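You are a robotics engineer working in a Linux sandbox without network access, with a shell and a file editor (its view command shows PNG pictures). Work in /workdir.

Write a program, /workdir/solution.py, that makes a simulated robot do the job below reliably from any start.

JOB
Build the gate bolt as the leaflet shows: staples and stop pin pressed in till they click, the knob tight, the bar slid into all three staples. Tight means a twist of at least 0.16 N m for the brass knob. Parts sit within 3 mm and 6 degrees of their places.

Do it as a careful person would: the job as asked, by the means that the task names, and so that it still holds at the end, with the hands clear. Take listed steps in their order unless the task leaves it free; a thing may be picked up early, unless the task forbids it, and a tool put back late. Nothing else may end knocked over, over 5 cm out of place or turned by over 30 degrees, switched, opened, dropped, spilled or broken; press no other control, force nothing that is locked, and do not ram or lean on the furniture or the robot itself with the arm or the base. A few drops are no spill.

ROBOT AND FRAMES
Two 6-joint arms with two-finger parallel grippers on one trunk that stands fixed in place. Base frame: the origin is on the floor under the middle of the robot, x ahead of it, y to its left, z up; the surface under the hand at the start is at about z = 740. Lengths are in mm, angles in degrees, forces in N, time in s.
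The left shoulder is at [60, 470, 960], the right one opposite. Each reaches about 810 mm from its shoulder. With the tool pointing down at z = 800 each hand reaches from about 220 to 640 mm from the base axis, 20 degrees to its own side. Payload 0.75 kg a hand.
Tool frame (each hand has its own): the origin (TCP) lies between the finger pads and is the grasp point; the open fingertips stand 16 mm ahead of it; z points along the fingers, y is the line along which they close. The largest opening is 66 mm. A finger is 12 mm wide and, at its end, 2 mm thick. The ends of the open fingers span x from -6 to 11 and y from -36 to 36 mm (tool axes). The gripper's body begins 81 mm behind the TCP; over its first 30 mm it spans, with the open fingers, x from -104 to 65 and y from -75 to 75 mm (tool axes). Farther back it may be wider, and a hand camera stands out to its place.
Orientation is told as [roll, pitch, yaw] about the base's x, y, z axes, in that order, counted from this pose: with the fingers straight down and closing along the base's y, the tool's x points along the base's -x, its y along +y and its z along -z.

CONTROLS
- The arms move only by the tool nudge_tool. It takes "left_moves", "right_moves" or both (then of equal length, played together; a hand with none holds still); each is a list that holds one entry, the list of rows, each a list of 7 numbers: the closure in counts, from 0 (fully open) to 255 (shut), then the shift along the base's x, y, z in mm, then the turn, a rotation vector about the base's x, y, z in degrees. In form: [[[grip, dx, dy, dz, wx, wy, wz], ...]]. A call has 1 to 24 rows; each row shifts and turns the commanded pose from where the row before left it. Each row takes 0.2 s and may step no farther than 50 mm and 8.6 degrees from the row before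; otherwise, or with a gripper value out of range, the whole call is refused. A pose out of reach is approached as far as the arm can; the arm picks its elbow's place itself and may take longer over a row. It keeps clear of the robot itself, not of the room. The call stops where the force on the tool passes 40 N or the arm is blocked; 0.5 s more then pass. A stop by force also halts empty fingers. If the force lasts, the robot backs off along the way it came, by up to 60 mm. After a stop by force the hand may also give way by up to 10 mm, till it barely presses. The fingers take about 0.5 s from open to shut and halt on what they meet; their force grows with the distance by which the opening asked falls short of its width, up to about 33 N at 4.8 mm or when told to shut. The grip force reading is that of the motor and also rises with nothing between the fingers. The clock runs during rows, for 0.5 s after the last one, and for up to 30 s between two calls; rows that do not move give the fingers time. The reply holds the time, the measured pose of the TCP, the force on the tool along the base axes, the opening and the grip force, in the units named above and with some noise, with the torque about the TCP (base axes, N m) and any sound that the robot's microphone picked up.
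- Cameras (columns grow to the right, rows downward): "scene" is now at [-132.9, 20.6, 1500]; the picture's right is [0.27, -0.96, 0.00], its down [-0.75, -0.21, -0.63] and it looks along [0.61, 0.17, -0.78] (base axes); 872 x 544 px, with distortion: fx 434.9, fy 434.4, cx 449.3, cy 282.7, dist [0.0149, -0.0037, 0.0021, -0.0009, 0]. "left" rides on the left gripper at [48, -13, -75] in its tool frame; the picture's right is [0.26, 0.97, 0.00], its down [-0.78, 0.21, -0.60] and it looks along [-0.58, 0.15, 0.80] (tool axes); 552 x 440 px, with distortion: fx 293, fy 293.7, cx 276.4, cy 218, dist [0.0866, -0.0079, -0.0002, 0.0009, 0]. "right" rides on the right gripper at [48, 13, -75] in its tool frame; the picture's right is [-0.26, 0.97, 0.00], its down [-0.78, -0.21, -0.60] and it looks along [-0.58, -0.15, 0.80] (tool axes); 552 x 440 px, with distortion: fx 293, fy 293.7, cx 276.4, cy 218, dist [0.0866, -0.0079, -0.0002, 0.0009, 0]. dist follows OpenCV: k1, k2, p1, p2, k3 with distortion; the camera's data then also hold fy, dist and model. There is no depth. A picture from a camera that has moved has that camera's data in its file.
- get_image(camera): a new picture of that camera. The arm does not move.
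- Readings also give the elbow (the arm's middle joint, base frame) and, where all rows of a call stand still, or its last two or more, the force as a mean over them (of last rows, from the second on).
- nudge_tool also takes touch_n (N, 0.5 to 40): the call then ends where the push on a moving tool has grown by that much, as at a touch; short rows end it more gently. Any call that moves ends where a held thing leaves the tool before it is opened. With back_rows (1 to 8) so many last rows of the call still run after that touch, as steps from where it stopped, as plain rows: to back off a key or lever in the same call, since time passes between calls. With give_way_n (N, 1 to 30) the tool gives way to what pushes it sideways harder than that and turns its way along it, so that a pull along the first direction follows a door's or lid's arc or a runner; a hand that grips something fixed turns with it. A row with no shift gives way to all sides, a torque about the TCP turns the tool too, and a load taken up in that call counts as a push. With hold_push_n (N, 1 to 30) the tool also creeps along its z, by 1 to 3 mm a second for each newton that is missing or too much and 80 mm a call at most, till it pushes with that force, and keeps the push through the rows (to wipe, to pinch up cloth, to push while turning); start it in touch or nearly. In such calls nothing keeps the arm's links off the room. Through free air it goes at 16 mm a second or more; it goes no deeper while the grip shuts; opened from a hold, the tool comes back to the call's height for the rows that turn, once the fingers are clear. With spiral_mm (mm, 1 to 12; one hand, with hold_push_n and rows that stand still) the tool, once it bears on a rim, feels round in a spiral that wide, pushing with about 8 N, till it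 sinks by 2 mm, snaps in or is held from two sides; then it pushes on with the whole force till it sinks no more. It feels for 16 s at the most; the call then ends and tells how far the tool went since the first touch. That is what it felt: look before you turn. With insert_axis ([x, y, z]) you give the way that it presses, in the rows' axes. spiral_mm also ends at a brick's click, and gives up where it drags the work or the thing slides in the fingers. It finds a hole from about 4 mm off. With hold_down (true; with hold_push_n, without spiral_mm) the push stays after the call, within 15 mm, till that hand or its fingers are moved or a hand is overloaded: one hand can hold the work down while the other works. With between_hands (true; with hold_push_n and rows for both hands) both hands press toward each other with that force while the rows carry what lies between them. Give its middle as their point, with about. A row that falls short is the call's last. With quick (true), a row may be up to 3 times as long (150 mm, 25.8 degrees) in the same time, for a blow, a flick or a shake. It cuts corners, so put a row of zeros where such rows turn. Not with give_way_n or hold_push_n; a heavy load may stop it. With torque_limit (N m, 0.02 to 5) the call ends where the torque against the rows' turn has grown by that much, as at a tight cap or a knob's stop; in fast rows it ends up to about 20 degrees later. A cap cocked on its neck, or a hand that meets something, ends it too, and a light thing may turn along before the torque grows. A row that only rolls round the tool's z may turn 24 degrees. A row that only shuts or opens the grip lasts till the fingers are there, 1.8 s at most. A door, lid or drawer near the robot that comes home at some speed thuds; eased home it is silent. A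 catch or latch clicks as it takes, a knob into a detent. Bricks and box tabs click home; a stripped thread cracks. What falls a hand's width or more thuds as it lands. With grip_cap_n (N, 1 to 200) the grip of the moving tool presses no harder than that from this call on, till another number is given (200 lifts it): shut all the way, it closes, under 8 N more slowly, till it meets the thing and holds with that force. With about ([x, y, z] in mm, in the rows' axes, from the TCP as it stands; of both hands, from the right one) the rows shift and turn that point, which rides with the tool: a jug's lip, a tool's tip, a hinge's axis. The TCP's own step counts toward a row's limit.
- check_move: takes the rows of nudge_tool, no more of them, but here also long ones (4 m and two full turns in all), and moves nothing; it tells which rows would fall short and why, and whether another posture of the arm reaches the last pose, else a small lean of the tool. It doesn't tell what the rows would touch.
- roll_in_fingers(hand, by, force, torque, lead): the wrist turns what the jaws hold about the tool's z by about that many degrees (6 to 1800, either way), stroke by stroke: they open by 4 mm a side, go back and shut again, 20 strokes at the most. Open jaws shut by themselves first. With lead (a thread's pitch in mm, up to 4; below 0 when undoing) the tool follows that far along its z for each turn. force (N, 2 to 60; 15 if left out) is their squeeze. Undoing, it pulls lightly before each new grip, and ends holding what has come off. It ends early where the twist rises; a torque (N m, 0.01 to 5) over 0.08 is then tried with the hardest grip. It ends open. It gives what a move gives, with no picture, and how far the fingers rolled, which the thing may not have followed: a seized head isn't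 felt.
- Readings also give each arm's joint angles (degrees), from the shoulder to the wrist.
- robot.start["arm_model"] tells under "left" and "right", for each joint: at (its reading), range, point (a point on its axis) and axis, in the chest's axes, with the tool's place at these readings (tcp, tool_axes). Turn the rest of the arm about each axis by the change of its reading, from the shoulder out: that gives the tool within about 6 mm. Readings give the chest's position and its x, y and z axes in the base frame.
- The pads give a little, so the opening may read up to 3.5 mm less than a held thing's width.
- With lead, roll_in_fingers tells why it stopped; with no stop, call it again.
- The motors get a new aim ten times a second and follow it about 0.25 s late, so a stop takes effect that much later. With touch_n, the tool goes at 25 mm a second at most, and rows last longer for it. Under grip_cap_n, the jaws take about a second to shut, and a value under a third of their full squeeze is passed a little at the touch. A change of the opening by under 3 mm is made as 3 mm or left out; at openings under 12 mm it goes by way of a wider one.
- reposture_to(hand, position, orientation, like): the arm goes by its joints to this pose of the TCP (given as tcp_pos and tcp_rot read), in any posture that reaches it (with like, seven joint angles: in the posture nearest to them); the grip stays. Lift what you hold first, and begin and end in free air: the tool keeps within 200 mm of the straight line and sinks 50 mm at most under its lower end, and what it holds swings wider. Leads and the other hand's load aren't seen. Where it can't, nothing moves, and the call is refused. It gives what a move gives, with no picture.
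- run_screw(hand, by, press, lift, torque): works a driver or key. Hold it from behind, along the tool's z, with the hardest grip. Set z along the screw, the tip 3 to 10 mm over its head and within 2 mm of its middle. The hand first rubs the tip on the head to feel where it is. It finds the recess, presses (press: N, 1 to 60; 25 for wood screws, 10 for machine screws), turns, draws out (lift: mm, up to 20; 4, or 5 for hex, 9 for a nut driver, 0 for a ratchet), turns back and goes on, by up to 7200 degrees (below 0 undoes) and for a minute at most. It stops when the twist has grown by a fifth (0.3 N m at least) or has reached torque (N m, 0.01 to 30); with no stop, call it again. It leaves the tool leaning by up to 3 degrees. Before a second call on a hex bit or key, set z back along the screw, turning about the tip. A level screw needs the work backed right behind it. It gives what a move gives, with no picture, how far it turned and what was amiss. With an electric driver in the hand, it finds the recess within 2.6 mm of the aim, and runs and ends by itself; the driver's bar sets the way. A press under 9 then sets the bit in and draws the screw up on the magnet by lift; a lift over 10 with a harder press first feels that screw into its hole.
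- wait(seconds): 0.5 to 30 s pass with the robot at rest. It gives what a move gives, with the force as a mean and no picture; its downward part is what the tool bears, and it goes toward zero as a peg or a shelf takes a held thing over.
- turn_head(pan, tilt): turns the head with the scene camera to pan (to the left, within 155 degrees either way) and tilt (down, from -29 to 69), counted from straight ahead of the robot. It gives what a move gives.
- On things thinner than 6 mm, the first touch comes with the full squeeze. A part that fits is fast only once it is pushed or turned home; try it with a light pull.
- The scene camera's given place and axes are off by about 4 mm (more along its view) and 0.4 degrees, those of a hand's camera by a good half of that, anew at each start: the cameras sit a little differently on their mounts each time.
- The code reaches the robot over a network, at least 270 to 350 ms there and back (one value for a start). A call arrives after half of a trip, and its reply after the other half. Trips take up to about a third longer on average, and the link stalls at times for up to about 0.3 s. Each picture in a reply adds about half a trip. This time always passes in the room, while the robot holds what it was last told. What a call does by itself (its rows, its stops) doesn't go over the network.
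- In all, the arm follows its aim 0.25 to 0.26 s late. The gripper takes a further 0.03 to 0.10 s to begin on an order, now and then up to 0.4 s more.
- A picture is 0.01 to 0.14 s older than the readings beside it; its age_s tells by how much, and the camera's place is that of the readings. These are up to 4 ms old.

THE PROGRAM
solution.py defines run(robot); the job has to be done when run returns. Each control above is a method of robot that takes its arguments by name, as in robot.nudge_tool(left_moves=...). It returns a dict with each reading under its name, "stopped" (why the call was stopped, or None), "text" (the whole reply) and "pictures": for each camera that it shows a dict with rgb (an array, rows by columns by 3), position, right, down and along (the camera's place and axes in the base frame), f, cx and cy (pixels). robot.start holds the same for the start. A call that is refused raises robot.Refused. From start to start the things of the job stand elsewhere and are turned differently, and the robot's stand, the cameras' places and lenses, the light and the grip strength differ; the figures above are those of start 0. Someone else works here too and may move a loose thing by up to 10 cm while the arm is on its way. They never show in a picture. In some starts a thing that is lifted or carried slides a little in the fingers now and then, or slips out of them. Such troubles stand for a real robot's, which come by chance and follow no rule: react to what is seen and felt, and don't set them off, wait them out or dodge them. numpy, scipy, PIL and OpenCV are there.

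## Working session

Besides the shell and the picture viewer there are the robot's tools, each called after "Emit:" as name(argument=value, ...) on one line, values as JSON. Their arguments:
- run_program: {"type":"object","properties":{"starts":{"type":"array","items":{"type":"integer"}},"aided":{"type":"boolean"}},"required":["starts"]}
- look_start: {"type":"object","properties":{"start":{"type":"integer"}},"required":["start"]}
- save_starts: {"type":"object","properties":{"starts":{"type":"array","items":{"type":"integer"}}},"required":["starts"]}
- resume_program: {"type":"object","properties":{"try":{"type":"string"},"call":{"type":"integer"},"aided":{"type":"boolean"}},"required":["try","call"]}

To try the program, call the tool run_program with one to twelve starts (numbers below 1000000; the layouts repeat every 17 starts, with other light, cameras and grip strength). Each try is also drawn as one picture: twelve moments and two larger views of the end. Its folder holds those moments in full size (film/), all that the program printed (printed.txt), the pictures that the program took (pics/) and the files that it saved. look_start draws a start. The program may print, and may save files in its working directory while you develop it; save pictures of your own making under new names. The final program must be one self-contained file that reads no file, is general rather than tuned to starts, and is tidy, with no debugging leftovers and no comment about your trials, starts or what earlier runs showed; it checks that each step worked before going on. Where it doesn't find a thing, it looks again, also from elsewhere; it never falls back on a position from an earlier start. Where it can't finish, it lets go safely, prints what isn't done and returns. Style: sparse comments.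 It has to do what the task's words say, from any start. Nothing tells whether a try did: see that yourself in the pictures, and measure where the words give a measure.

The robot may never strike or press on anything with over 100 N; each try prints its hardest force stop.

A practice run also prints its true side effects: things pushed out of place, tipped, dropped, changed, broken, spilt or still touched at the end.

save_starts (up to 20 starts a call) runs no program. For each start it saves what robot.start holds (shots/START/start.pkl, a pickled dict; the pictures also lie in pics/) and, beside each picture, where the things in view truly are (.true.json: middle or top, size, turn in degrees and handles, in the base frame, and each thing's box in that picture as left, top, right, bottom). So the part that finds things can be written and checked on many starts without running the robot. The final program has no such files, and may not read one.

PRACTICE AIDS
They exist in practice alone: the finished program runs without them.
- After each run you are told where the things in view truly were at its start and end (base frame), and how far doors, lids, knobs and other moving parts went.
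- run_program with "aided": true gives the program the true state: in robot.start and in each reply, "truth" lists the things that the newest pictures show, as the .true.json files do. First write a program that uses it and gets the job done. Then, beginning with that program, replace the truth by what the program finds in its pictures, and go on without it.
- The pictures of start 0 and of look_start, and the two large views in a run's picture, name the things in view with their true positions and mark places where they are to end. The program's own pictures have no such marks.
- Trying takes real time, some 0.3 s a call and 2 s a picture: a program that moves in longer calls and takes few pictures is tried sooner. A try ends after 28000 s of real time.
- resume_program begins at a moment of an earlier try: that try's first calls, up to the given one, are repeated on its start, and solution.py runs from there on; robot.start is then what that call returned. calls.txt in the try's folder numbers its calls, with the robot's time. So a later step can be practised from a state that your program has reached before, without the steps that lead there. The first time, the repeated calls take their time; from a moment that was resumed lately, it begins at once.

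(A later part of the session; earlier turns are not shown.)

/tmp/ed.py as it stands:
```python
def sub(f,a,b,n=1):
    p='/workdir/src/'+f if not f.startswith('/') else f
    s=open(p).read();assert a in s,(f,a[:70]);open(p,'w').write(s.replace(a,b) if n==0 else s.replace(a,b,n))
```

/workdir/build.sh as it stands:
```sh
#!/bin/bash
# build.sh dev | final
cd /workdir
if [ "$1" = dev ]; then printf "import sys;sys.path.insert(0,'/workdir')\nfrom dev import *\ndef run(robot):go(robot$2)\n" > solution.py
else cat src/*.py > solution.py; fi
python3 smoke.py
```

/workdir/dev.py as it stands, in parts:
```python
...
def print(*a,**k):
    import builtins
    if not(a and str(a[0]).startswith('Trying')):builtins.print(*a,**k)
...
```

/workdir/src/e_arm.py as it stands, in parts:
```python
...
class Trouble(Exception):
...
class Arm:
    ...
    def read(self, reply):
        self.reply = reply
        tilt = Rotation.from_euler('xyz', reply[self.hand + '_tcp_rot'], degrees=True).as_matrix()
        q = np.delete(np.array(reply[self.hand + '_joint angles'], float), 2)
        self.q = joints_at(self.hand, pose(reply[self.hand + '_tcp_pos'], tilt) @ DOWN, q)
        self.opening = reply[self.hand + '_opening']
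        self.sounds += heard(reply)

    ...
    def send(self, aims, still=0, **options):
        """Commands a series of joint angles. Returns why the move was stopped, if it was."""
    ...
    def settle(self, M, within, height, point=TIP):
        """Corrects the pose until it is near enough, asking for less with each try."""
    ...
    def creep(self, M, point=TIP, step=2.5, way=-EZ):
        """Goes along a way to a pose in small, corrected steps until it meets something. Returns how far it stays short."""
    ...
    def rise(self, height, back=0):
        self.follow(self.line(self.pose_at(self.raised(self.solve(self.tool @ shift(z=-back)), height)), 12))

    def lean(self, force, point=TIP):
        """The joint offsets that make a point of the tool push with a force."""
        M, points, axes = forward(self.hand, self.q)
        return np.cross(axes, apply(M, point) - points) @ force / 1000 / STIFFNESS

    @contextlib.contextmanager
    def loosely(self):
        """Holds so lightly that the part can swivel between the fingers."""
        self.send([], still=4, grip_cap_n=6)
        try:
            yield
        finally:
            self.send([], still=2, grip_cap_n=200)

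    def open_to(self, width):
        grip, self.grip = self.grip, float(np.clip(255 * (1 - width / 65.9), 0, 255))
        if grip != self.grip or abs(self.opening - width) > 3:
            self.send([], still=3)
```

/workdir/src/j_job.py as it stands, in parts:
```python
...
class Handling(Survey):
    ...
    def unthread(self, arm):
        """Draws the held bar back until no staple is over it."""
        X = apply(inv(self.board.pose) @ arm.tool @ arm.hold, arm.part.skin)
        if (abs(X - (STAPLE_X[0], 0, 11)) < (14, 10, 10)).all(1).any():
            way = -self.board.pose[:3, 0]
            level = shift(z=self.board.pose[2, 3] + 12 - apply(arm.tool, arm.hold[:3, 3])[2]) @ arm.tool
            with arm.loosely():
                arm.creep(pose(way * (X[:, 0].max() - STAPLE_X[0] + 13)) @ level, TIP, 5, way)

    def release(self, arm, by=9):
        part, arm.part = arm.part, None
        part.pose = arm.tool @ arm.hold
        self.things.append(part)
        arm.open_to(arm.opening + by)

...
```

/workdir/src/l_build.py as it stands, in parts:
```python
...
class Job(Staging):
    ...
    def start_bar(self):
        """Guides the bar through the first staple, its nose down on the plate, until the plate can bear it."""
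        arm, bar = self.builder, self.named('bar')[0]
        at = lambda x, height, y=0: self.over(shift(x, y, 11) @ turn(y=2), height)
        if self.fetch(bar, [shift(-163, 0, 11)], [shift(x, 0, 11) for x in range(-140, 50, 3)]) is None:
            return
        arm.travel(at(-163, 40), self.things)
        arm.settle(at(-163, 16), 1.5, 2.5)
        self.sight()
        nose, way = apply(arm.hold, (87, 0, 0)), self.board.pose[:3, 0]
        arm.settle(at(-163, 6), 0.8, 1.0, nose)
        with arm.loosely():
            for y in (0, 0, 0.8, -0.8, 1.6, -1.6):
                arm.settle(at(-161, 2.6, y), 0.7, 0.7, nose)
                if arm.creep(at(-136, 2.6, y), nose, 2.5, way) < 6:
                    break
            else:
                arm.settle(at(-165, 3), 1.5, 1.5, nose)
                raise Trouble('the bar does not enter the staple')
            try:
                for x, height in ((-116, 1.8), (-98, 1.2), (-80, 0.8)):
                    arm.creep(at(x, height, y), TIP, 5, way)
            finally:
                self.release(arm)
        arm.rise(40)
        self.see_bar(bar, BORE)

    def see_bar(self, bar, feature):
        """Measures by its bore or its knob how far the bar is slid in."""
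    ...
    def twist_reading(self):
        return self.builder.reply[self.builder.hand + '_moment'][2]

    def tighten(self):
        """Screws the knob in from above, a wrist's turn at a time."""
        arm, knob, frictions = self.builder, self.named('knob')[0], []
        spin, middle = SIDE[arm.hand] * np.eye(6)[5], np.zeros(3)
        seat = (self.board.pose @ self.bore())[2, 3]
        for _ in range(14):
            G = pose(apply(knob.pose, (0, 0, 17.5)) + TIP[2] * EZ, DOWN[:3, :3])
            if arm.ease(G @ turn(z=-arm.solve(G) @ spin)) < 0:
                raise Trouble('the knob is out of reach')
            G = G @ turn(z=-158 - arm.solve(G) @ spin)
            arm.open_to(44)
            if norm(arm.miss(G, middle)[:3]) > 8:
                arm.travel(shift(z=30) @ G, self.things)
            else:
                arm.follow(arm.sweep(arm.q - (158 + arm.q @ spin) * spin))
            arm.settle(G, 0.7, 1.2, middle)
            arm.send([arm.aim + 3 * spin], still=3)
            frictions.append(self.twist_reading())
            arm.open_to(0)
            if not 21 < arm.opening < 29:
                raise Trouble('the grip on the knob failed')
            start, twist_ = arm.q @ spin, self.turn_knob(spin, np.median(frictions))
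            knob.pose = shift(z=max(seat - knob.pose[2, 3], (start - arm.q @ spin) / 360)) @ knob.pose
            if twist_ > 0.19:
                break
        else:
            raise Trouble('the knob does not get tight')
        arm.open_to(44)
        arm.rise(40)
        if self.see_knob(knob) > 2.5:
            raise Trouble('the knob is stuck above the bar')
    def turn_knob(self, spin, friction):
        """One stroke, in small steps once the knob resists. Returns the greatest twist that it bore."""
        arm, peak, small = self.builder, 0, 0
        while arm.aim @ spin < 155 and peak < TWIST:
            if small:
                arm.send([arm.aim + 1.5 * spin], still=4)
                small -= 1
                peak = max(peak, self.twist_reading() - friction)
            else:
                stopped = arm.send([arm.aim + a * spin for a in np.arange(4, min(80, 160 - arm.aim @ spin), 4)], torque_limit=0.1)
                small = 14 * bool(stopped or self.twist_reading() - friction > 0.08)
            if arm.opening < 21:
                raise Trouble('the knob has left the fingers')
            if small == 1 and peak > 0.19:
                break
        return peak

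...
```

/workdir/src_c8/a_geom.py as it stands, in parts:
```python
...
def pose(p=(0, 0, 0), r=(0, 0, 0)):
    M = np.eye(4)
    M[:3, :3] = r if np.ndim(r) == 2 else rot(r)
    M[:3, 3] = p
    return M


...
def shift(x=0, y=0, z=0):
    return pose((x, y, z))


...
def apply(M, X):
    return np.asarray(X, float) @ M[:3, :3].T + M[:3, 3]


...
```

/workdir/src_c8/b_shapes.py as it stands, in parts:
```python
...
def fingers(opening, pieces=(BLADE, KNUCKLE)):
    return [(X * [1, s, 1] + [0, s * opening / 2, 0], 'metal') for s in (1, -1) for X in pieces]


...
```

Emit:
resume_program(try="044_start45", call=537, aided=true)

```text
start 45: the program crashed; ended at 1404 s after 135 calls; force stops 0; side effects: none; picture: runs/047_start45/film.png
truly, at the start (base frame, mm): oak show board middle [499.0, 173.0, 758.0], turned -174.0 degrees; back plate middle [313.0, 386.0, 756.0], turned 90.0 degrees; keeper plate middle [575.0, 420.0, 742.0], turned 122.0 degrees; slide bar middle [544.0, 295.0, 746.0], turned -11.0 degrees; guide staple middle [296.0, -182.0, 747.0], turned -157.0 degrees; guide staple middle [316.0, 46.0, 747.0], turned 113.0 degrees; guide staple middle [551.0, 35.0, 747.0], turned 47.0 degrees; brass knob middle [428.0, -216.0, 753.0], turned -139.0 degrees; stop pin middle [303.0, -93.0, 748.0], turned -118.0 degrees; plate rest middle [370.0, 390.0, 747.0], turned -92.0 degrees; staple rack middle [370.0, -180.0, 752.0], turned -90.0 degrees; leaflet middle [794.0, 157.0, 873.0], turned -83.0 degrees
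truly, at the end (base frame, mm): oak show board middle [425.0, 132.0, 758.0], turned -146.0 degrees; back plate middle [434.0, 138.0, 770.0], turned -147.0 degrees; keeper plate middle [340.0, 76.0, 770.0], turned -146.0 degrees; slide bar middle [545.0, 211.0, 775.0], turned -146.0 degrees; guide staple middle [340.0, 76.0, 774.0], turned 33.0 degrees; guide staple middle [471.0, 162.0, 776.0], turned -146.0 degrees; guide staple middle [396.0, 113.0, 774.0], turned -147.0 degrees; brass knob middle [428.0, -216.0, 753.0], turned -139.0 degrees; stop pin middle [303.0, -93.0, 748.0], turned -118.0 degrees; leaflet middle [794.0, 157.0, 873.0], turned -83.0 degrees; plate rest middle [370.0, 390.0, 747.0], turned -92.0 degrees; staple rack middle [370.0, -180.0, 752.0], turned -90.0 degrees
Traceback (most recent call last):
  File "solution.py", line 25, in run
    job.unthread(arm)
    ~~~~~~~~~~~~^^^^^
  File "/workdir/dev.py", line 101, in g
    r=f(self,*a,**k);return r
  File "/workdir/src/j_job.py", line 83, in unthread
    arm.creep(pose(way * (X[:, 0].max() - STAPLE_X[0] + 13)) @ level, TIP, 5, way)
    ~~~~~~~~~^^^^^^^^^^^^^^^^^^^^^^^^^^^^^^^^^^^^^^^^^^^^^^^^^^^^^^^^^^^^^^^^^^^^^
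  File "/workdir/dev.py", line 101, in g
    r=f(self,*a,**k);return r
  File "/workdir/src/e_arm.py", line 188, in creep
    self.follow([self.trim(pose(-way * max(short - step, -0.5)) @ M, point, np.array([0.6, 0.6, 0.7, 1.2, 1.2, 0.7]))])
    ~~~~~~~~~~~^^^^^^^^^^^^^^^^^^^^^^^^^^^^^^^^^^^^^^^^^^^^^^^^^^^^^^^^^^^^^^^^^^^^^^^^^^^^^^^^^^^^^^^^^^^^^^^^^^^^^^^^
  File "solution.py", line 12, in ff
    f0(a,p);trace.append(untwist(inv(job.board.pose)@arm.tool@arm.hold@shift(87))[:3].round(1).tolist())
    ~~^^^^^
  File "/workdir/src/e_arm.py", line 104, in follow
    raise Trouble(f'the {self.hand} arm was stopped: {stopped}')
dev.Trouble: the left arm was stopped: stopped in row 4 (left hand): the held thing left the tool; the commanded pose is now the measured one
```

```bash
cd /workdir && grep -E 'TEST|ST |MOVED|\*\*\*|TROUBLE|popped|see_board|fit\[4\]x2' runs/047*/log.txt | sed 's/, /,/g' | cut -c1-300
```

```text
   see_board s=0.95 [ 0.6  0.4 -0.1 -0.   0.1 -0.1]
    fit[4]x2 s=0.69 n=202 d= [ 0.4  0.2 -0.5 -0.4  0.8 -0. ]
TEST 0 0 short 0.2 [] [[-72.5,-0.2,9.6],[-70.3,0.4,10.7],[-67.6,0.8,10.3],[-65.4,-0.7,10.4],[-63.1,-0.8,8.1],[-61.8,-0.5,9.8],[-59.3,0.2,10.0],[-54.3,-0.3,10.4],[-52.2,0.0,10.6],[-50.3,-0.3,10.5],[-49.2,0.2,10.3]]
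  ST [] [[-43.2,0.5,8.4],[-34.1,-0.2,11.6],[-28.0,-0.3,10.5],[-16.6,0.1,9.0],[-10.1,-0.0,9.6],[-0.6,-0.3,9.6],[4.5,-0.1,9.3]]
   see_board s=0.99 [-0.2 -0.1 -0.1 -0.   0.  -0. ]
    fit[4]x2 s=0.67 n=208 d= [-2.2 -1.3 -2.  -3.1  5.  -0.2]
TEST 0 0 short -1.2 [] [[-72.4,0.2,11.0],[-70.7,-0.7,11.9],[-67.6,0.1,11.7],[-65.3,0.6,11.1],[-62.9,1.0,11.9],[-60.9,-0.3,10.0],[-59.3,0.5,11.4],[-57.0,0.8,9.2],[-53.3,0.0,9.6],[-49.6,0.6,10.2],[-47.9,-0.5,9.9]]
  ST [] [[-43.6,-0.3,12.1],[-32.8,-0.5,10.5],[-25.1,-0.3,8.9],[-15.7,-0.3,10.2],[-8.8,0.1,9.7],[5.2,0.1,9.8]]
      *** 670 ['heard: pop'] stopped in row 4 (left hand): the held thing left the tool; the commanded pose is now the measured one
```

```bash
cd /workdir && cat > /tmp/e3.py <<'E'
from ed import sub
sub('e_arm.py',"""    @contextlib.contextmanager
    def loosely(self):
        \"\"\"Holds so lightly that the part can swivel between the fingers.\"\"\"
        self.send([], still=4, grip_cap_n=6)
        try:
            yield
        finally:
            self.send([], still=2, grip_cap_n=200)

""","")
sub('j_job.py',"""            level = shift(z=self.board.pose[2, 3] + 12 - apply(arm.tool, arm.hold[:3, 3])[2]) @ arm.tool
            with arm.loosely():
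                arm.creep(pose(way * (X[:, 0].max() - STAPLE_X[0] + 13)) @ level, TIP, 5, way)
""","""            level = shift(z=self.board.pose[2, 3] + 13 - apply(arm.tool, arm.hold[:3, 3])[2]) @ arm.tool
            arm.creep(pose(way * (X[:, 0].max() - STAPLE_X[0] + 13)) @ level, TIP, 5, way)
""")
s=open('/workdir/src/l_build.py').read()
a=s.index("        with arm.loosely():");b=s.index("        arm.rise(40)\n        self.see_bar(")
s=s[:a]+'''        for y in (0, 0, 0.8, -0.8, 1.6, -1.6):
            arm.settle(at(-161, 2.6, y), 0.7, 0.7, nose)
            if arm.creep(at(-136, 2.6, y), nose, 2.5, way) < 6:
                break
        else:
            arm.settle(at(-165, 3), 1.5, 1.5, nose)
            raise Trouble('the bar does not enter the staple')
        try:
            for x, height in ((-116, 1.8), (-98, 1.2), (-80, 0.8)):
                arm.creep(at(x, height, y), TIP, 5, way)
        finally:
            self.release(arm)
'''+s[b:]
open('/workdir/src/l_build.py','w').write(s)
E
cd /tmp && python3 e3.py && cd /workdir && sed -i 's/with arm.loosely():/if 1:/' solution.py && python3 smoke.py
```

```text
smoke ok 7
```

Emit:
resume_program(try="044_start45", call=537, aided=true)

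```text
start 45: the program ran to its end; ended at 1360 s after 108 calls; force stops 0; side effects: slide bolt is still touched; picture: runs/048_start45/film.png
truly, at the start (base frame, mm): oak show board middle [499.0, 173.0, 758.0], turned -174.0 degrees; back plate middle [313.0, 386.0, 756.0], turned 90.0 degrees; keeper plate middle [575.0, 420.0, 742.0], turned 122.0 degrees; slide bar middle [544.0, 295.0, 746.0], turned -11.0 degrees; guide staple middle [296.0, -182.0, 747.0], turned -157.0 degrees; guide staple middle [316.0, 46.0, 747.0], turned 113.0 degrees; guide staple middle [551.0, 35.0, 747.0], turned 47.0 degrees; brass knob middle [428.0, -216.0, 753.0], turned -139.0 degrees; stop pin middle [303.0, -93.0, 748.0], turned -118.0 degrees; plate rest middle [370.0, 390.0, 747.0], turned -92.0 degrees; staple rack middle [370.0, -180.0, 752.0], turned -90.0 degrees; leaflet middle [794.0, 157.0, 873.0], turned -83.0 degrees
truly, at the end (base frame, mm): oak show board middle [425.0, 134.0, 758.0], turned -146.0 degrees; back plate middle [434.0, 139.0, 770.0], turned -146.0 degrees; keeper plate middle [341.0, 77.0, 770.0], turned -146.0 degrees; slide bar middle [561.0, 223.0, 781.0], turned -146.0 degrees; guide staple middle [341.0, 76.0, 774.0], turned 33.0 degrees; guide staple middle [471.0, 165.0, 776.0], turned -146.0 degrees; guide staple middle [396.0, 114.0, 774.0], turned -147.0 degrees; brass knob middle [428.0, -216.0, 753.0], turned -139.0 degrees; stop pin middle [303.0, -93.0, 748.0], turned -118.0 degrees; leaflet middle [794.0, 157.0, 873.0], turned -83.0 degrees; plate rest middle [370.0, 390.0, 747.0], turned -92.0 degrees; staple rack middle [370.0, -180.0, 752.0], turned -90.0 degrees
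```

```bash
cd /workdir && grep -E 'TEST|ST |MOVED|\*\*\*|TROUBLE|popped|see_board|fit\[4\]x2' runs/048*/log.txt | sed 's/, /,/g' | cut -c1-250
```

```text
   see_board s=0.96 [ 0.4  0.3  0.  -0.   0.1 -0.1]
    fit[4]x2 s=0.73 n=201 d= [-0.4 -0.3 -0.5 -0.5  0.9  0. ]
TEST 0 0 short 13.2 [] [[-71.3,0.7,11.1],[-66.9,0.1,11.6],[-65.0,0.4,8.6],[-64.2,-0.2,8.3],[-62.6,-1.0,9.7],[-62.2,-0.9,10.5],[-62.2,-0.9,10.7],[-62.2,-1.0,11.3]]
   see_board s=0.96 [ 0.2  0.2 -0.2 -0.   0.  -0. ]
    fit[4]x2 s=0.71 n=204 d= [ 0.1  0.  -0.1 -0.4  0.6  0.2]
TEST 0 0 short 0.2 [] [[-72.0,-0.5,10.5],[-69.2,1.2,10.4],[-65.8,1.7,9.5],[-62.5,-1.0,9.3],[-61.2,-0.5,10.0],[-60.5,0.1,10.3],[-56.6,-0.1,10.6],[-53.4,0.1,10.2],[-52.3,-0.0,10.8],[-49.2,-0.1,10.6]]
  ST [] [[-44.3,-0.1,10.6],[-32.4,0.5,10.2],[-29.0,-0.1,10.9],[-26.2,-0.2,10.5],[-9.3,-0.3,8.6],[-4.6,-1.6,10.0],[6.5,-2.1,9.4]]
      *** 638 ['heard: pop'] None
```

```bash
cd /workdir && cat > /tmp/e4.py <<'E'
from ed import sub
sub('l_build.py',"(0, 0, 17.5)) + TIP[2]","(0, 0, 10)) + TIP[2]")
sub('l_build.py',"""            if not 21 < arm.opening < 29:
                raise Trouble('the grip on the knob failed')
""","""            if not 21 < arm.opening < 29:
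                raise Trouble('the grip on the knob failed')
            arm.send([arm.aim + arm.lean(-4 * EZ)])
""")
E
cd /tmp && python3 e4.py && cd /workdir && ./build.sh dev ",'044_start44/ck_tighten_the_knob'"
```

```text
smoke ok 7
```

Emit:
resume_program(try="044_start44", call=594, aided=true)

```text
start 44: the program ran to its end; ended at 1912 s after 249 calls; force stops 0; side effects: none; picture: runs/049_start44/film.png
truly, at the start (base frame, mm): oak show board middle [525.0, 160.0, 758.0], turned -90.0 degrees; back plate middle [539.0, 494.0, 742.0], turned -62.0 degrees; keeper plate middle [308.0, 307.0, 742.0], turned -174.0 degrees; slide bar middle [330.0, 166.0, 746.0], turned -105.0 degrees; guide staple middle [643.0, 91.0, 747.0], turned 64.0 degrees; guide staple middle [496.0, -123.0, 747.0], turned 115.0 degrees; guide staple middle [412.0, 101.0, 747.0], turned 104.0 degrees; brass knob middle [526.0, -29.0, 753.0], turned -118.0 degrees; stop pin middle [347.0, -261.0, 748.0], turned -58.0 degrees; staple rack middle [370.0, -80.0, 752.0], turned -90.0 degrees; plate rest middle [395.0, 470.0, 747.0], turned -90.0 degrees
truly, at the end (base frame, mm): oak show board middle [496.0, 193.0, 758.0], turned -86.0 degrees; back plate middle [495.0, 203.0, 770.0], turned 94.0 degrees; keeper plate middle [502.0, 91.0, 770.0], turned -86.0 degrees; slide bar middle [497.0, 174.0, 779.0], turned -87.0 degrees; guide staple middle [498.0, 158.0, 774.0], turned 94.0 degrees; guide staple middle [502.0, 91.0, 774.0], turned 94.0 degrees; guide staple middle [492.0, 248.0, 774.0], turned 94.0 degrees; brass knob middle [496.0, 192.0, 797.0], turned 78.0 degrees; stop pin middle [487.0, 318.0, 771.0], turned 62.0 degrees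; plate rest middle [395.0, 470.0, 747.0], turned -90.0 degrees
BUILT
```

```bash
cd /workdir && W=130 ./L 049_start44 'fit\[|travel|settle|open_to 44' | head -90; grep FINAL runs/049*/log.txt
```

```text
##### tighten_the_knob 596 t 1283.4 real 0 cpu 1
=== ck tighten_the_knob 596
596 > tighten
         tw 604 q6 154.9 aim 153.9 [0.04, 0.1, -0.02] [7.2, -4.7, 1.0] 25.5
  603-604 open_to 0 o=25.5 
         tw 605 q6 155.0 aim 153.9 [0.08, 0.14, 0.03] [7.2, -5.6, 5.0] 25.5
         tw 606 q6 79.0 aim 77.9 [0.05, -0.02, 0.15] [1.4, -1.4, 2.0] 25.2
         tw 607 q6 1.2 aim 1.9 [0.13, -0.01, 0.13] [-1.9, -0.6, 3.0] 25.2
         tw 608 q6 -74.7 aim -74.1 [-0.11, -0.1, 0.19] [-7.9, 3.6, 0.2] 25.2
         tw 609 q6 -75.9 aim -75.6 [-0.13, -0.13, 0.18] [-9.3, 4.7, -0.5] 25.2
         tw 610 q6 -77.5 aim -77.1 [-0.15, -0.09, 0.2] [-7.1, 4.4, 0.7] 25.2
         tw 611 q6 -79.1 aim -78.6 [0.14, -0.09, 0.15] [-6.7, 4.2, 2.3] 25.2
         tw 612 q6 -80.7 aim -80.1 [-0.11, -0.09, 0.12] [-10.4, 5.3, 2.3] 25.2
         tw 613 q6 -82.3 aim -81.6 [0.11, -0.07, 0.15] [-7.2, 3.8, 1.6] 25.2
         tw 614 q6 -83.6 aim -83.1 [-0.17, -0.1, 0.12] [-9.8, 6.2, 1.6] 25.2
         tw 615 q6 -85.4 aim -84.6 [0.12, -0.09, 0.12] [-3.5, 2.1, 2.6] 25.2
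         tw 616 q6 -86.5 aim -86.1 [-0.15, -0.08, 0.1] [-6.4, 2.9, 0.0] 25.2
         tw 617 q6 -88.2 aim -87.6 [0.19, -0.07, 0.15] [-3.2, 0.9, 2.4] 25.2
         tw 618 q6 -89.5 aim -89.1 [-0.06, -0.12, 0.19] [-8.9, 4.6, -0.2] 25.2
         tw 619 q6 -91.2 aim -90.6 [0.14, -0.09, 0.14] [-7.3, 4.4, 0.8] 25.2
         tw 620 q6 -92.8 aim -92.1 [0.26, 0.11, 0.13] [-1.5, 1.6, 4.0] 25.2
         tw 621 q6 -93.9 aim -93.6 [-0.11, -0.03, 0.1] [-7.1, 4.0, -0.6] 25.2
         tw 622 q6 -95.6 aim -95.1 [0.12, -0.1, 0.14] [-7.5, 3.8, 1.4] 25.2
         tw 623 q6 -158.1 aim -159.1 [0.36, 0.1, 0.11] [2.7, -2.9, 0.2] 25.2
  605-623 turn_knob [-0. -0. -0. -0. -0. -1.] 0.10 => 0.10 
         tw 633 q6 155.1 aim 153.2 [-0.01, -0.15, 0.02] [-0.5, -0.3, -0.2] 25.5
  632-633 open_to 0 o=25.5 
         tw 634 q6 155.0 aim 153.2 [0.11, 0.28, -0.03] [9.0, -5.3, 5.7] 25.5
         tw 635 q6 79.3 aim 77.2 [0.24, 0.3, 0.11] [0.1, -1.3, 7.5] 25.5
         tw 636 q6 1.6 aim 1.2 [-0.02, -0.05, 0.16] [-9.3, 6.4, 4.4] 25.5
         tw 637 q6 -74.7 aim -74.8 [0.21, -0.03, 0.15] [-8.0, 5.2, 3.6] 25.5
         tw 638 q6 -148.9 aim -150.8 [0.37, 0.1, 0.2] [-1.9, 1.1, 0.1] 25.2
         tw 639 q6 -157.1 aim -158.8 [0.27, 0.1, 0.18] [-0.5, 0.3, 1.4] 25.2
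  634-639 turn_knob [-0. -0. -0. -0. -0. -1.] 0.15 => 0 
         tw 647 q6 155.4 aim 153.4 [0.13, 0.01, 0.03] [1.0, -0.1, 0.3] 25.5
  646-647 open_to 0 o=25.5 
         tw 648 q6 155.1 aim 153.4 [0.18, 0.04, 0.1] [6.3, -4.0, 5.4] 25.5
         tw 649 q6 79.7 aim 77.4 [0.03, 0.13, 0.16] [0.9, 0.3, 7.9] 25.5
         tw 650 q6 2.0 aim 1.4 [0.05, -0.16, 0.15] [-8.5, 4.6, 4.7] 25.5
         tw 651 q6 -74.0 aim -74.6 [-0.01, -0.07, 0.18] [-7.8, 5.5, 4.7] 25.5
         tw 652 q6 -148.7 aim -150.6 [0.28, 0.03, 0.19] [-3.8, 1.8, 2.4] 25.8
         tw 653 q6 -156.7 aim -158.6 [0.06, 0.13, 0.16] [1.3, -0.5, 3.7] 25.8
  648-653 turn_knob [-0. -0. -0. -0. -0. -1.] 0.12 => 0 
         tw 664 q6 155.5 aim 153.5 [0.11, -0.04, 0.0] [4.1, -2.1, -0.2] 25.2
  663-664 open_to 0 o=25.2 
         tw 665 q6 155.5 aim 153.5 [0.08, -0.09, 0.02] [3.6, -3.6, 2.8] 25.2
         tw 666 q6 79.4 aim 77.5 [0.46, 0.35, 0.11] [7.2, -5.2, 7.6] 25.2
         tw 667 q6 2.0 aim 1.5 [0.04, -0.05, 0.13] [-10.6, 6.6, 4.5] 25.2
         tw 668 q6 -74.7 aim -74.5 [0.21, -0.04, 0.12] [-8.0, 5.3, 2.4] 25.2
         tw 669 q6 -149.3 aim -150.5 [0.34, 0.15, 0.19] [0.3, -1.7, 2.3] 25.2
         tw 670 q6 -156.9 aim -158.5 [0.26, 0.14, 0.2] [3.9, -3.1, 3.6] 25.2
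  665-670 turn_knob [-0. -0. -0. -0. -0. -1.] 0.11 => 0 
         tw 678 q6 155.8 aim 154.0 [0.0, -0.01, 0.17] [1.5, 0.1, 1.4] 25.8
  677-678 open_to 0 o=25.8 
         tw 679 q6 155.8 aim 154.0 [-0.04, 0.21, 0.12] [6.2, -3.3, 3.7] 25.8
         tw 680 q6 79.7 aim 78.0 [0.1, 0.0, 0.14] [-2.2, 1.0, 4.0] 25.8
         tw 681 q6 2.0 aim 2.0 [-0.02, -0.1, 0.19] [-6.1, 3.2, 2.1] 25.8
         tw 682 q6 -74.7 aim -74.0 [0.05, -0.19, 0.14] [-9.6, 4.1, 0.5] 25.8
         tw 683 q6 -149.3 aim -150.0 [0.11, -0.1, 0.18] [-6.4, 3.9, 0.5] 25.8
         tw 684 q6 -157.0 aim -158.0 [0.13, 0.14, 0.16] [2.9, -1.1, 2.7] 25.8
  679-684 turn_knob [-0. -0. -0. -0. -0. -1.] 0.12 => 0 
         tw 697 q6 155.2 aim 154.1 [-0.07, 0.01, -0.03] [-1.6, 2.1, 0.3] 25.5
  696-697 open_to 0 o=25.5 
         tw 698 q6 155.2 aim 154.1 [-0.07, 0.18, -0.03] [-1.1, 1.4, 1.8] 25.5
         tw 699 q6 79.8 aim 78.1 [0.37, 0.36, 0.12] [8.1, -4.5, 6.8] 25.5
         tw 700 q6 2.2 aim 2.1 [0.26, 0.03, 0.14] [-1.2, 1.3, 2.4] 25.5
         tw 701 q6 -74.5 aim -73.9 [0.15, -0.17, 0.15] [-8.3, 5.3, 2.1] 25.5
         tw 702 q6 -148.7 aim -149.9 [0.22, -0.12, 0.21] [-8.7, 4.9, 0.3] 25.2
         tw 703 q6 -149.9 aim -151.4 [0.05, 0.03, 0.16] [-1.9, 1.7, 1.3] 25.2
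         tw 704 q6 -151.7 aim -152.9 [-0.05, -0.15, 0.17] [-8.8, 5.5, 0.6] 25.2
         tw 705 q6 -153.4 aim -154.4 [0.3, 0.12, 0.08] [-1.4, 1.3, 2.5] 25.2
         tw 706 q6 -154.2 aim -155.9 [-0.1, -0.02, 0.17] [-2.0, 1.6, 2.9] 25.2
  698-706 turn_knob [-0. -0. -0. -0. -0. -1.] 0.11 => 0.06 
         tw 714 q6 155.2 aim 153.5 [-0.09, -0.03, 0.01] [-2.8, 2.4, 0.6] 25.5
  713-714 open_to 0 o=25.5 
         tw 715 q6 155.1 aim 153.5 [0.12, 0.18, -0.01] [5.2, -3.2, 3.0] 25.2
         tw 716 q6 79.4 aim 77.5 [0.17, 0.39, 0.17] [7.0, -4.5, 5.2] 25.5
         tw 717 q6 1.9 aim 1.5 [0.16, -0.06, 0.11] [-5.0, 2.1, 1.2] 25.5
         tw 718 q6 -74.2 aim -74.5 [-0.14, -0.15, 0.19] [-8.1, 4.3, 0.6] 25.5
      *** 719 [] stopped in row 19 (left hand): the torque grew by the amount asked; the commanded pose is now the measured one
         tw 719 q6 -143.6 aim -143.6 [-0.01, -0.08, -0.31] [1.6, -0.1, -0.6] 25.2
         tw 720 q6 -143.9 aim -145.1 [0.08, -0.12, 0.18] [-1.0, -0.5, -0.3] 25.2
         tw 721 q6 -144.8 aim -146.6 [0.14, 0.11, 0.54] [4.2, -3.5, -0.2] 25.2
  715-721 turn_knob [-0. -0. -0. -0. -0. -1.] 0.12 => 0.42 
    723-724 open_to 66 o=66.1 
  723-728 see_knob knob[497 196 797] => -0.26 
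596-728 tighten cpu2.6

##### bring_the_bar_back_to_its_place 728 t 1682.4 real 257 cpu 3
FINAL [('back plate', [-10.0, -0.3, 2.0], 0), ('keeper plate', [102.2, -1.1, 2.0], 0), ('bar', [19.0, -0.3, 11.0], 0), ('staple', [35.1, -0.4, 6.0], 0), ('staple', [102.2, -1.1, 6.0], 0), ('staple', [-55.1, -0.2, 6.0], 0), ('knob', [1.0, -0.1, 29.0], 0), ('pin', [-125.3, -0.3, 3.0], 1)]
```

```bash
cd /workdir && cat > /tmp/e5.py <<'E'
from ed import sub
sub('l_build.py',"arm.send([arm.aim + 1.5 * spin], still=4)","arm.send([arm.aim + spin], still=4)")
sub('l_build.py',"small = 14 * bool(stopped or self.twist_reading() - friction > 0.08)","small = 18 * bool(stopped or self.twist_reading() - friction > 0.11)")
E
cd /tmp && python3 e5.py && cd /workdir && ./build.sh dev && cat > S <<'E'
#!/bin/bash
# S run: summary of all starts of a run
for d in /workdir/runs/$1_start*; do echo "== $(basename $d) $(grep -E '^BUILT|^GAVE|Traceback' $d/log.txt | head -1) $(grep '^#####' $d/log.txt | tail -1 | cut -d' ' -f3-)"
grep -E 'TROUBLE|pop|crack|force|drag |turn_over |make_room ' $d/log.txt | grep -v '=>' | sed 's/the \(left\|right\) arm was stopped: stopped in row [0-9]* ([a-z ]*): //; s/; the commanded.*//; s/^ *//' | cut -c1-120
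grep FINAL $d/log.txt | python3 -c "
import sys
for l in sys.stdin:
    F=eval(l[6:]);W={'back plate':[(-10,0,2)],'keeper plate':[(102,0,2)],'bar':[(20,0,11)],'staple':[(x,0,6) for x in(-55,35,102)],'knob':[(2,0,29)],'pin':[(-125,0,3)]}
    e=[(min(sum((a-b)**2 for a,b in zip(p,w))**.5 for w in W[n]),n,p,t) for n,p,t in F]
    print('   n',len(F),'worst',[(round(x[0],1),)+x[1:] for x in sorted(e)[::-1][:8] if x[0]>2.2 or x==max(e) or x[3]%180>3 or abs(x[2][2]-W[x[1]][0][2])>.5])"
done
E
chmod +x S
```

```text
smoke ok 7
```

Emit:
run_program(starts=[52,53,54,55,56,59,60,62,63,65,66,67], aided=true)

```text
start 52: the program ran to its end; ended at 2325 s after 1049 calls; force stops 0; side effects: none; picture: runs/050_start52/film.png
truly, at the start (base frame, mm): oak show board middle [617.0, 75.0, 758.0], turned 93.0 degrees; back plate middle [386.0, 53.0, 742.0], turned -88.0 degrees; keeper plate middle [338.0, 427.0, 752.0], turned 43.0 degrees; slide bar middle [601.0, 393.0, 746.0], turned 49.0 degrees; guide staple middle [393.0, -456.0, 747.0], turned -49.0 degrees; guide staple middle [475.0, -156.0, 747.0], turned 56.0 degrees; guide staple middle [481.0, -55.0, 747.0], turned 140.0 degrees; brass knob middle [312.0, -34.0, 753.0], turned -157.0 degrees; stop pin middle [321.0, -304.0, 748.0], turned 81.0 degrees; staple rack middle [370.0, -230.0, 752.0], turned -90.0 degrees; plate rest middle [398.0, 363.0, 747.0], turned -110.0 degrees
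truly, at the end (base frame, mm): oak show board middle [529.0, 272.0, 758.0], turned 65.0 degrees; back plate middle [525.0, 264.0, 770.0], turned -115.0 degrees; keeper plate middle [572.0, 365.0, 770.0], turned 65.0 degrees; slide bar middle [537.0, 291.0, 779.0], turned 65.0 degrees; guide staple middle [572.0, 365.0, 774.0], turned -115.0 degrees; guide staple middle [543.0, 304.0, 774.0], turned 65.0 degrees; guide staple middle [505.0, 223.0, 774.0], turned -114.0 degrees; brass knob middle [530.0, 275.0, 797.0], turned -150.0 degrees; stop pin middle [476.0, 159.0, 771.0], turned -174.0 degrees; plate rest middle [398.0, 363.0, 747.0], turned -110.0 degrees; staple rack middle [370.0, -230.0, 752.0], turned -90.0 degrees
BUILT

start 53: the program ran to its end; ended at 2679 s after 1185 calls; force stops 0; side effects: none; picture: runs/050_start53/film.png
truly, at the start (base frame, mm): oak show board middle [556.0, -43.0, 758.0], turned -104.0 degrees; back plate middle [608.0, 263.0, 742.0], turned -127.0 degrees; keeper plate middle [461.0, 340.0, 756.0], turned 52.0 degrees; slide bar middle [367.0, 10.0, 746.0], turned -49.0 degrees; guide staple middle [619.0, -275.0, 747.0], turned 34.0 degrees; guide staple middle [373.0, -108.0, 747.0], turned -127.0 degrees; guide staple middle [302.0, -325.0, 747.0], turned 12.0 degrees; brass knob middle [316.0, -144.0, 753.0], turned 93.0 degrees; stop pin middle [576.0, -272.0, 748.0], turned -49.0 degrees; staple rack middle [370.0, -280.0, 752.0], turned -90.0 degrees; plate rest middle [381.0, 267.0, 747.0], turned -105.0 degrees
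truly, at the end (base frame, mm): oak show board middle [528.0, 252.0, 758.0], turned -100.0 degrees; back plate middle [530.0, 262.0, 770.0], turned -100.0 degrees; keeper plate middle [510.0, 151.0, 770.0], turned 80.0 degrees; slide bar middle [524.0, 233.0, 779.0], turned -100.0 degrees; guide staple middle [510.0, 151.0, 774.0], turned 79.0 degrees; guide staple middle [537.0, 306.0, 774.0], turned 79.0 degrees; guide staple middle [522.0, 217.0, 774.0], turned 79.0 degrees; brass knob middle [528.0, 251.0, 797.0], turned 74.0 degrees; stop pin middle [550.0, 375.0, 771.0], turned 72.0 degrees; staple rack middle [370.0, -280.0, 752.0], turned -90.0 degrees; plate rest middle [381.0, 267.0, 747.0], turned -105.0 degrees
BUILT

start 54: the program ran to its end; ended at 2088 s after 929 calls; force stops 0; side effects: none; picture: runs/050_start54/film.png
truly, at the start (base frame, mm): oak show board middle [587.0, 124.0, 758.0], turned -87.0 degrees; back plate middle [360.0, 586.0, 755.0], turned 135.0 degrees; keeper plate middle [626.0, 371.0, 742.0], turned -104.0 degrees; slide bar middle [358.0, 379.0, 760.0], turned -25.0 degrees; guide staple middle [445.0, 164.0, 747.0], turned -145.0 degrees; guide staple middle [305.0, -180.0, 747.0], turned -6.0 degrees; guide staple middle [409.0, 81.0, 747.0], turned -5.0 degrees; brass knob middle [304.0, 4.0, 753.0], turned -123.0 degrees; stop pin middle [403.0, -235.0, 748.0], turned -90.0 degrees; staple rack middle [370.0, -80.0, 752.0], turned -90.0 degrees; plate rest middle [373.0, 467.0, 747.0], turned -87.0 degrees
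truly, at the end (base frame, mm): oak show board middle [533.0, 254.0, 758.0], turned -86.0 degrees; back plate middle [533.0, 264.0, 770.0], turned 94.0 degrees; keeper plate middle [540.0, 152.0, 770.0], turned -86.0 degrees; slide bar middle [534.0, 234.0, 779.0], turned -87.0 degrees; guide staple middle [530.0, 309.0, 774.0], turned 94.0 degrees; guide staple middle [540.0, 152.0, 774.0], turned 93.0 degrees; guide staple middle [535.0, 219.0, 774.0], turned 94.0 degrees; brass knob middle [533.0, 252.0, 797.0], turned 82.0 degrees; stop pin middle [525.0, 379.0, 771.0], turned 110.0 degrees; plate rest middle [373.0, 467.0, 747.0], turned -87.0 degrees
BUILT

start 55: the program ran to its end; ended at 2144 s after 991 calls; force stops 0; side effects: bolt knob on the floor; picture: runs/050_start55/film.png
truly, at the start (base frame, mm): oak show board middle [515.0, 62.0, 758.0], turned -95.0 degrees; back plate middle [339.0, 459.0, 756.0], turned -156.0 degrees; keeper plate middle [289.0, 118.0, 742.0], turned 73.0 degrees; slide bar middle [501.0, 345.0, 746.0], turned -80.0 degrees; guide staple middle [536.0, -141.0, 747.0], turned 136.0 degrees; guide staple middle [362.0, 112.0, 747.0], turned -90.0 degrees; guide staple middle [447.0, -230.0, 747.0], turned 41.0 degrees; brass knob middle [269.0, -255.0, 753.0], turned -89.0 degrees; stop pin middle [271.0, 17.0, 748.0], turned 2.0 degrees; staple rack middle [320.0, -180.0, 752.0], turned -90.0 degrees; plate rest middle [345.0, 370.0, 747.0], turned -90.0 degrees
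truly, at the end (base frame, mm): oak show board middle [485.0, 152.0, 758.0], turned -92.0 degrees; back plate middle [486.0, 162.0, 770.0], turned 88.0 degrees; keeper plate middle [481.0, 50.0, 770.0], turned -93.0 degrees; slide bar middle [485.0, 133.0, 779.0], turned -93.0 degrees; guide staple middle [484.0, 117.0, 774.0], turned -93.0 degrees; guide staple middle [487.0, 207.0, 774.0], turned 87.0 degrees; guide staple middle [481.0, 50.0, 774.0], turned 88.0 degrees; brass knob middle [258.0, -10.0, 12.0], turned -89.0 degrees; stop pin middle [271.0, 17.0, 748.0], turned 2.0 degrees; plate rest middle [345.0, 370.0, 747.0], turned -90.0 degrees; staple rack middle [320.0, -180.0, 752.0], turned -90.0 degrees
GAVE UP tighten the knob the grip on the knob failed

start 56: the program ran to its end; ended at 2019 s after 893 calls; force stops 0; side effects: none; picture: runs/050_start56/film.png
truly, at the start (base frame, mm): oak show board middle [561.0, 76.0, 758.0], turned -93.0 degrees; back plate middle [429.0, 516.0, 756.0], turned -12.0 degrees; keeper plate middle [331.0, 182.0, 742.0], turned -77.0 degrees; slide bar middle [439.0, 348.0, 756.0], turned 97.0 degrees; guide staple middle [328.0, 82.0, 747.0], turned 113.0 degrees; guide staple middle [445.0, 92.0, 747.0], turned 44.0 degrees; guide staple middle [552.0, -176.0, 747.0], turned -156.0 degrees; brass knob middle [304.0, -191.0, 753.0], turned -82.0 degrees; stop pin middle [435.0, -180.0, 748.0], turned 162.0 degrees; staple rack middle [370.0, -180.0, 752.0], turned -90.0 degrees; plate rest middle [432.0, 418.0, 747.0], turned -83.0 degrees
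truly, at the end (base frame, mm): oak show board middle [495.0, 165.0, 758.0], turned -130.0 degrees; back plate middle [501.0, 172.0, 770.0], turned 50.0 degrees; keeper plate middle [430.0, 87.0, 770.0], turned 50.0 degrees; slide bar middle [482.0, 150.0, 779.0], turned -130.0 degrees; guide staple middle [530.0, 207.0, 774.0], turned -130.0 degrees; guide staple middle [472.0, 138.0, 774.0], turned -130.0 degrees; guide staple middle [429.0, 87.0, 774.0], turned 50.0 degrees; brass knob middle [494.0, 164.0, 797.0], turned 68.0 degrees; stop pin middle [575.0, 261.0, 771.0], turned 64.0 degrees; plate rest middle [433.0, 418.0, 747.0], turned -84.0 degrees; staple rack middle [370.0, -180.0, 752.0], turned -90.0 degrees
BUILT

start 59: the program ran to its end; ended at 2036 s after 857 calls; force stops 0; side effects: none; picture: runs/050_start59/film.png
truly, at the start (base frame, mm): oak show board middle [529.0, 125.0, 758.0], turned 155.0 degrees; back plate middle [476.0, 468.0, 751.0], turned -167.0 degrees; keeper plate middle [467.0, 346.0, 752.0], turned 116.0 degrees; slide bar middle [299.0, 296.0, 746.0], turned -82.0 degrees; guide staple middle [310.0, 105.0, 747.0], turned -126.0 degrees; guide staple middle [533.0, -219.0, 747.0], turned 143.0 degrees; guide staple middle [523.0, -126.0, 747.0], turned 77.0 degrees; brass knob middle [321.0, -362.0, 753.0], turned -5.0 degrees; stop pin middle [504.0, -25.0, 748.0], turned 86.0 degrees; staple rack middle [370.0, -180.0, 752.0], turned -90.0 degrees; plate rest middle [380.0, 389.0, 747.0], turned -81.0 degrees
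truly, at the end (base frame, mm): oak show board middle [448.0, 185.0, 758.0], turned -138.0 degrees; back plate middle [456.0, 191.0, 770.0], turned 42.0 degrees; keeper plate middle [372.0, 117.0, 770.0], turned -138.0 degrees; slide bar middle [433.0, 172.0, 779.0], turned -139.0 degrees; guide staple middle [489.0, 221.0, 774.0], turned -138.0 degrees; guide staple middle [371.0, 117.0, 774.0], turned 41.0 degrees; guide staple middle [422.0, 161.0, 774.0], turned -138.0 degrees; brass knob middle [447.0, 183.0, 797.0], turned 61.0 degrees; stop pin middle [541.0, 268.0, 771.0], turned 104.0 degrees; plate rest middle [380.0, 389.0, 747.0], turned -81.0 degrees; staple rack middle [370.0, -180.0, 752.0], turned -90.0 degrees
BUILT

start 60: the program ran to its end; ended at 2054 s after 931 calls; force stops 0; side effects: none; picture: runs/050_start60/film.png
truly, at the start (base frame, mm): oak show board middle [546.0, 180.0, 758.0], turned -101.0 degrees; back plate middle [515.0, 558.0, 756.0], turned 31.0 degrees; keeper plate middle [403.0, 259.0, 742.0], turned 103.0 degrees; slide bar middle [467.0, 371.0, 749.0], turned -4.0 degrees; guide staple middle [317.0, -200.0, 747.0], turned 2.0 degrees; guide staple middle [315.0, 146.0, 747.0], turned 153.0 degrees; guide staple middle [410.0, 146.0, 747.0], turned -149.0 degrees; brass knob middle [384.0, -266.0, 753.0], turned 119.0 degrees; stop pin middle [462.0, -213.0, 748.0], turned -77.0 degrees; staple rack middle [370.0, -80.0, 752.0], turned -90.0 degrees
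truly, at the end (base frame, mm): oak show board middle [522.0, 211.0, 758.0], turned -95.0 degrees; back plate middle [523.0, 221.0, 770.0], turned -95.0 degrees; keeper plate middle [512.0, 110.0, 770.0], turned 85.0 degrees; slide bar middle [520.0, 192.0, 779.0], turned -95.0 degrees; guide staple middle [513.0, 110.0, 774.0], turned 85.0 degrees; guide staple middle [527.0, 266.0, 774.0], turned 85.0 degrees; guide staple middle [519.0, 176.0, 774.0], turned 84.0 degrees; brass knob middle [522.0, 210.0, 797.0], turned 100.0 degrees; stop pin middle [534.0, 336.0, 771.0], turned 23.0 degrees; plate rest middle [460.0, 500.0, 747.0], turned -93.0 degrees
BUILT

start 62: the program ran to its end; ended at 1964 s after 876 calls; force stops 0; side effects: none; picture: runs/050_start62/film.png
truly, at the start (base frame, mm): oak show board middle [499.0, 173.0, 758.0], turned -174.0 degrees; back plate middle [313.0, 386.0, 756.0], turned 90.0 degrees; keeper plate middle [575.0, 420.0, 742.0], turned 122.0 degrees; slide bar middle [544.0, 295.0, 746.0], turned -11.0 degrees; guide staple middle [296.0, -182.0, 747.0], turned -157.0 degrees; guide staple middle [316.0, 46.0, 747.0], turned 113.0 degrees; guide staple middle [551.0, 35.0, 747.0], turned 47.0 degrees; brass knob middle [428.0, -216.0, 753.0], turned -139.0 degrees; stop pin middle [303.0, -93.0, 748.0], turned -118.0 degrees; staple rack middle [370.0, -180.0, 752.0], turned -90.0 degrees; plate rest middle [370.0, 390.0, 747.0], turned -92.0 degrees
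truly, at the end (base frame, mm): oak show board middle [423.0, 132.0, 758.0], turned -146.0 degrees; back plate middle [431.0, 138.0, 770.0], turned -146.0 degrees; keeper plate middle [339.0, 76.0, 770.0], turned -146.0 degrees; slide bar middle [405.0, 120.0, 779.0], turned -146.0 degrees; guide staple middle [338.0, 76.0, 774.0], turned 34.0 degrees; guide staple middle [469.0, 163.0, 774.0], turned -147.0 degrees; guide staple middle [394.0, 113.0, 774.0], turned -147.0 degrees; brass knob middle [420.0, 130.0, 797.0], turned 71.0 degrees; stop pin middle [527.0, 201.0, 771.0], turned 86.0 degrees; plate rest middle [370.0, 390.0, 747.0], turned -92.0 degrees; staple rack middle [370.0, -180.0, 752.0], turned -90.0 degrees
BUILT

start 63: the program ran to its end; ended at 2137 s after 952 calls; force stops 0; side effects: none; picture: runs/050_start63/film.png
truly, at the start (base frame, mm): oak show board middle [559.0, 133.0, 758.0], turned 79.0 degrees; back plate middle [410.0, 581.0, 756.0], turned -171.0 degrees; keeper plate middle [356.0, 268.0, 742.0], turned -4.0 degrees; slide bar middle [530.0, 403.0, 746.0], turned -101.0 degrees; guide staple middle [348.0, 109.0, 747.0], turned -176.0 degrees; guide staple middle [386.0, -277.0, 747.0], turned -37.0 degrees; guide staple middle [325.0, -108.0, 747.0], turned -84.0 degrees; brass knob middle [302.0, -51.0, 753.0], turned 60.0 degrees; stop pin middle [450.0, -75.0, 748.0], turned 16.0 degrees; staple rack middle [370.0, -80.0, 752.0], turned -90.0 degrees; plate rest middle [358.0, 495.0, 747.0], turned -91.0 degrees; leaflet middle [793.0, 190.0, 873.0], turned -94.0 degrees
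truly, at the end (base frame, mm): oak show board middle [521.0, 266.0, 758.0], turned 65.0 degrees; back plate middle [517.0, 257.0, 770.0], turned 65.0 degrees; keeper plate middle [565.0, 359.0, 770.0], turned 65.0 degrees; slide bar middle [530.0, 286.0, 779.0], turned 65.0 degrees; guide staple middle [498.0, 216.0, 774.0], turned 65.0 degrees; guide staple middle [564.0, 359.0, 774.0], turned -115.0 degrees; guide staple middle [536.0, 298.0, 774.0], turned 65.0 degrees; brass knob middle [522.0, 269.0, 797.0], turned -127.0 degrees; stop pin middle [468.0, 153.0, 771.0], turned -175.0 degrees; plate rest middle [358.0, 495.0, 747.0], turned -91.0 degrees
BUILT

start 65: the program ran to its end; ended at 1823 s after 868 calls; force stops 0; side effects: none; picture: runs/050_start65/film.png
truly, at the start (base frame, mm): oak show board middle [511.0, -42.0, 758.0], turned -95.0 degrees; back plate middle [339.0, -6.0, 742.0], turned -122.0 degrees; keeper plate middle [581.0, 233.0, 742.0], turned 152.0 degrees; slide bar middle [351.0, 284.0, 760.0], turned -91.0 degrees; guide staple middle [564.0, -299.0, 747.0], turned 172.0 degrees; guide staple middle [293.0, -302.0, 747.0], turned 124.0 degrees; guide staple middle [296.0, -144.0, 747.0], turned 161.0 degrees; brass knob middle [438.0, -255.0, 753.0], turned 69.0 degrees; stop pin middle [390.0, -118.0, 748.0], turned 118.0 degrees; plate rest middle [362.0, 242.0, 747.0], turned -85.0 degrees; staple rack middle [370.0, -280.0, 752.0], turned -90.0 degrees
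truly, at the end (base frame, mm): oak show board middle [511.0, 379.0, 758.0], turned -95.0 degrees; back plate middle [512.0, 388.0, 770.0], turned 85.0 degrees; keeper plate middle [577.0, 591.0, 742.0], turned 0.0 degrees; slide bar middle [351.0, 284.0, 760.0], turned -91.0 degrees; guide staple middle [564.0, -299.0, 747.0], turned 172.0 degrees; guide staple middle [293.0, -302.0, 747.0], turned 124.0 degrees; guide staple middle [296.0, -144.0, 747.0], turned 161.0 degrees; brass knob middle [438.0, -255.0, 753.0], turned 69.0 degrees; stop pin middle [390.0, -118.0, 748.0], turned 118.0 degrees; staple rack middle [370.0, -280.0, 752.0], turned -90.0 degrees; plate rest middle [362.0, 242.0, 747.0], turned -85.0 degrees
GAVE UP lay the keeper plate on its pegs it went wrong too often

start 66: the program ran to its end; ended at 2192 s after 951 calls; force stops 0; side effects: none; picture: runs/050_start66/film.png
truly, at the start (base frame, mm): oak show board middle [566.0, -15.0, 758.0], turned -91.0 degrees; back plate middle [368.0, 379.0, 753.0], turned 49.0 degrees; keeper plate middle [345.0, 174.0, 756.0], turned -176.0 degrees; slide bar middle [593.0, 228.0, 746.0], turned -154.0 degrees; guide staple middle [295.0, -232.0, 747.0], turned 68.0 degrees; guide staple middle [376.0, 41.0, 747.0], turned -43.0 degrees; guide staple middle [458.0, 5.0, 747.0], turned 140.0 degrees; brass knob middle [358.0, -79.0, 753.0], turned 65.0 degrees; stop pin middle [475.0, -229.0, 748.0], turned -83.0 degrees; staple rack middle [370.0, -280.0, 752.0], turned -90.0 degrees; plate rest middle [369.0, 239.0, 747.0], turned -99.0 degrees
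truly, at the end (base frame, mm): oak show board middle [508.0, 199.0, 758.0], turned -100.0 degrees; back plate middle [510.0, 208.0, 770.0], turned -100.0 degrees; keeper plate middle [491.0, 98.0, 770.0], turned -100.0 degrees; slide bar middle [504.0, 178.0, 779.0], turned -100.0 degrees; guide staple middle [491.0, 98.0, 774.0], turned 80.0 degrees; guide staple middle [502.0, 164.0, 774.0], turned 79.0 degrees; guide staple middle [517.0, 253.0, 774.0], turned 79.0 degrees; brass knob middle [507.0, 195.0, 797.0], turned 72.0 degrees; stop pin middle [529.0, 322.0, 771.0], turned 37.0 degrees; staple rack middle [370.0, -280.0, 752.0], turned -90.0 degrees; plate rest middle [370.0, 238.0, 747.0], turned -100.0 degrees
BUILT

start 67: the program ran to its end; ended at 2637 s after 1141 calls; force stops 0; side effects: none; picture: runs/050_start67/film.png
truly, at the start (base frame, mm): oak show board middle [590.0, -93.0, 758.0], turned 107.0 degrees; back plate middle [507.0, 357.0, 756.0], turned 96.0 degrees; keeper plate middle [503.0, 174.0, 756.0], turned -54.0 degrees; slide bar middle [326.0, 74.0, 746.0], turned -108.0 degrees; guide staple middle [448.0, -43.0, 747.0], turned -85.0 degrees; guide staple middle [308.0, -97.0, 747.0], turned 122.0 degrees; guide staple middle [569.0, -315.0, 747.0], turned -81.0 degrees; brass knob middle [383.0, -130.0, 753.0], turned 22.0 degrees; stop pin middle [467.0, -168.0, 748.0], turned -15.0 degrees; staple rack middle [353.0, -271.0, 752.0], turned -93.0 degrees; plate rest middle [507.0, 241.0, 747.0], turned -71.0 degrees
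truly, at the end (base frame, mm): oak show board middle [527.0, -335.0, 758.0], turned 68.0 degrees; back plate middle [524.0, -344.0, 770.0], turned -112.0 degrees; keeper plate middle [566.0, -240.0, 770.0], turned 68.0 degrees; slide bar middle [536.0, -315.0, 779.0], turned 68.0 degrees; guide staple middle [566.0, -240.0, 774.0], turned -112.0 degrees; guide staple middle [541.0, -302.0, 774.0], turned -112.0 degrees; guide staple middle [507.0, -386.0, 774.0], turned -111.0 degrees; brass knob middle [529.0, -332.0, 797.0], turned -90.0 degrees; stop pin middle [481.0, -451.0, 771.0], turned -34.0 degrees; staple rack middle [353.0, -271.0, 752.0], turned -93.0 degrees
BUILT
```

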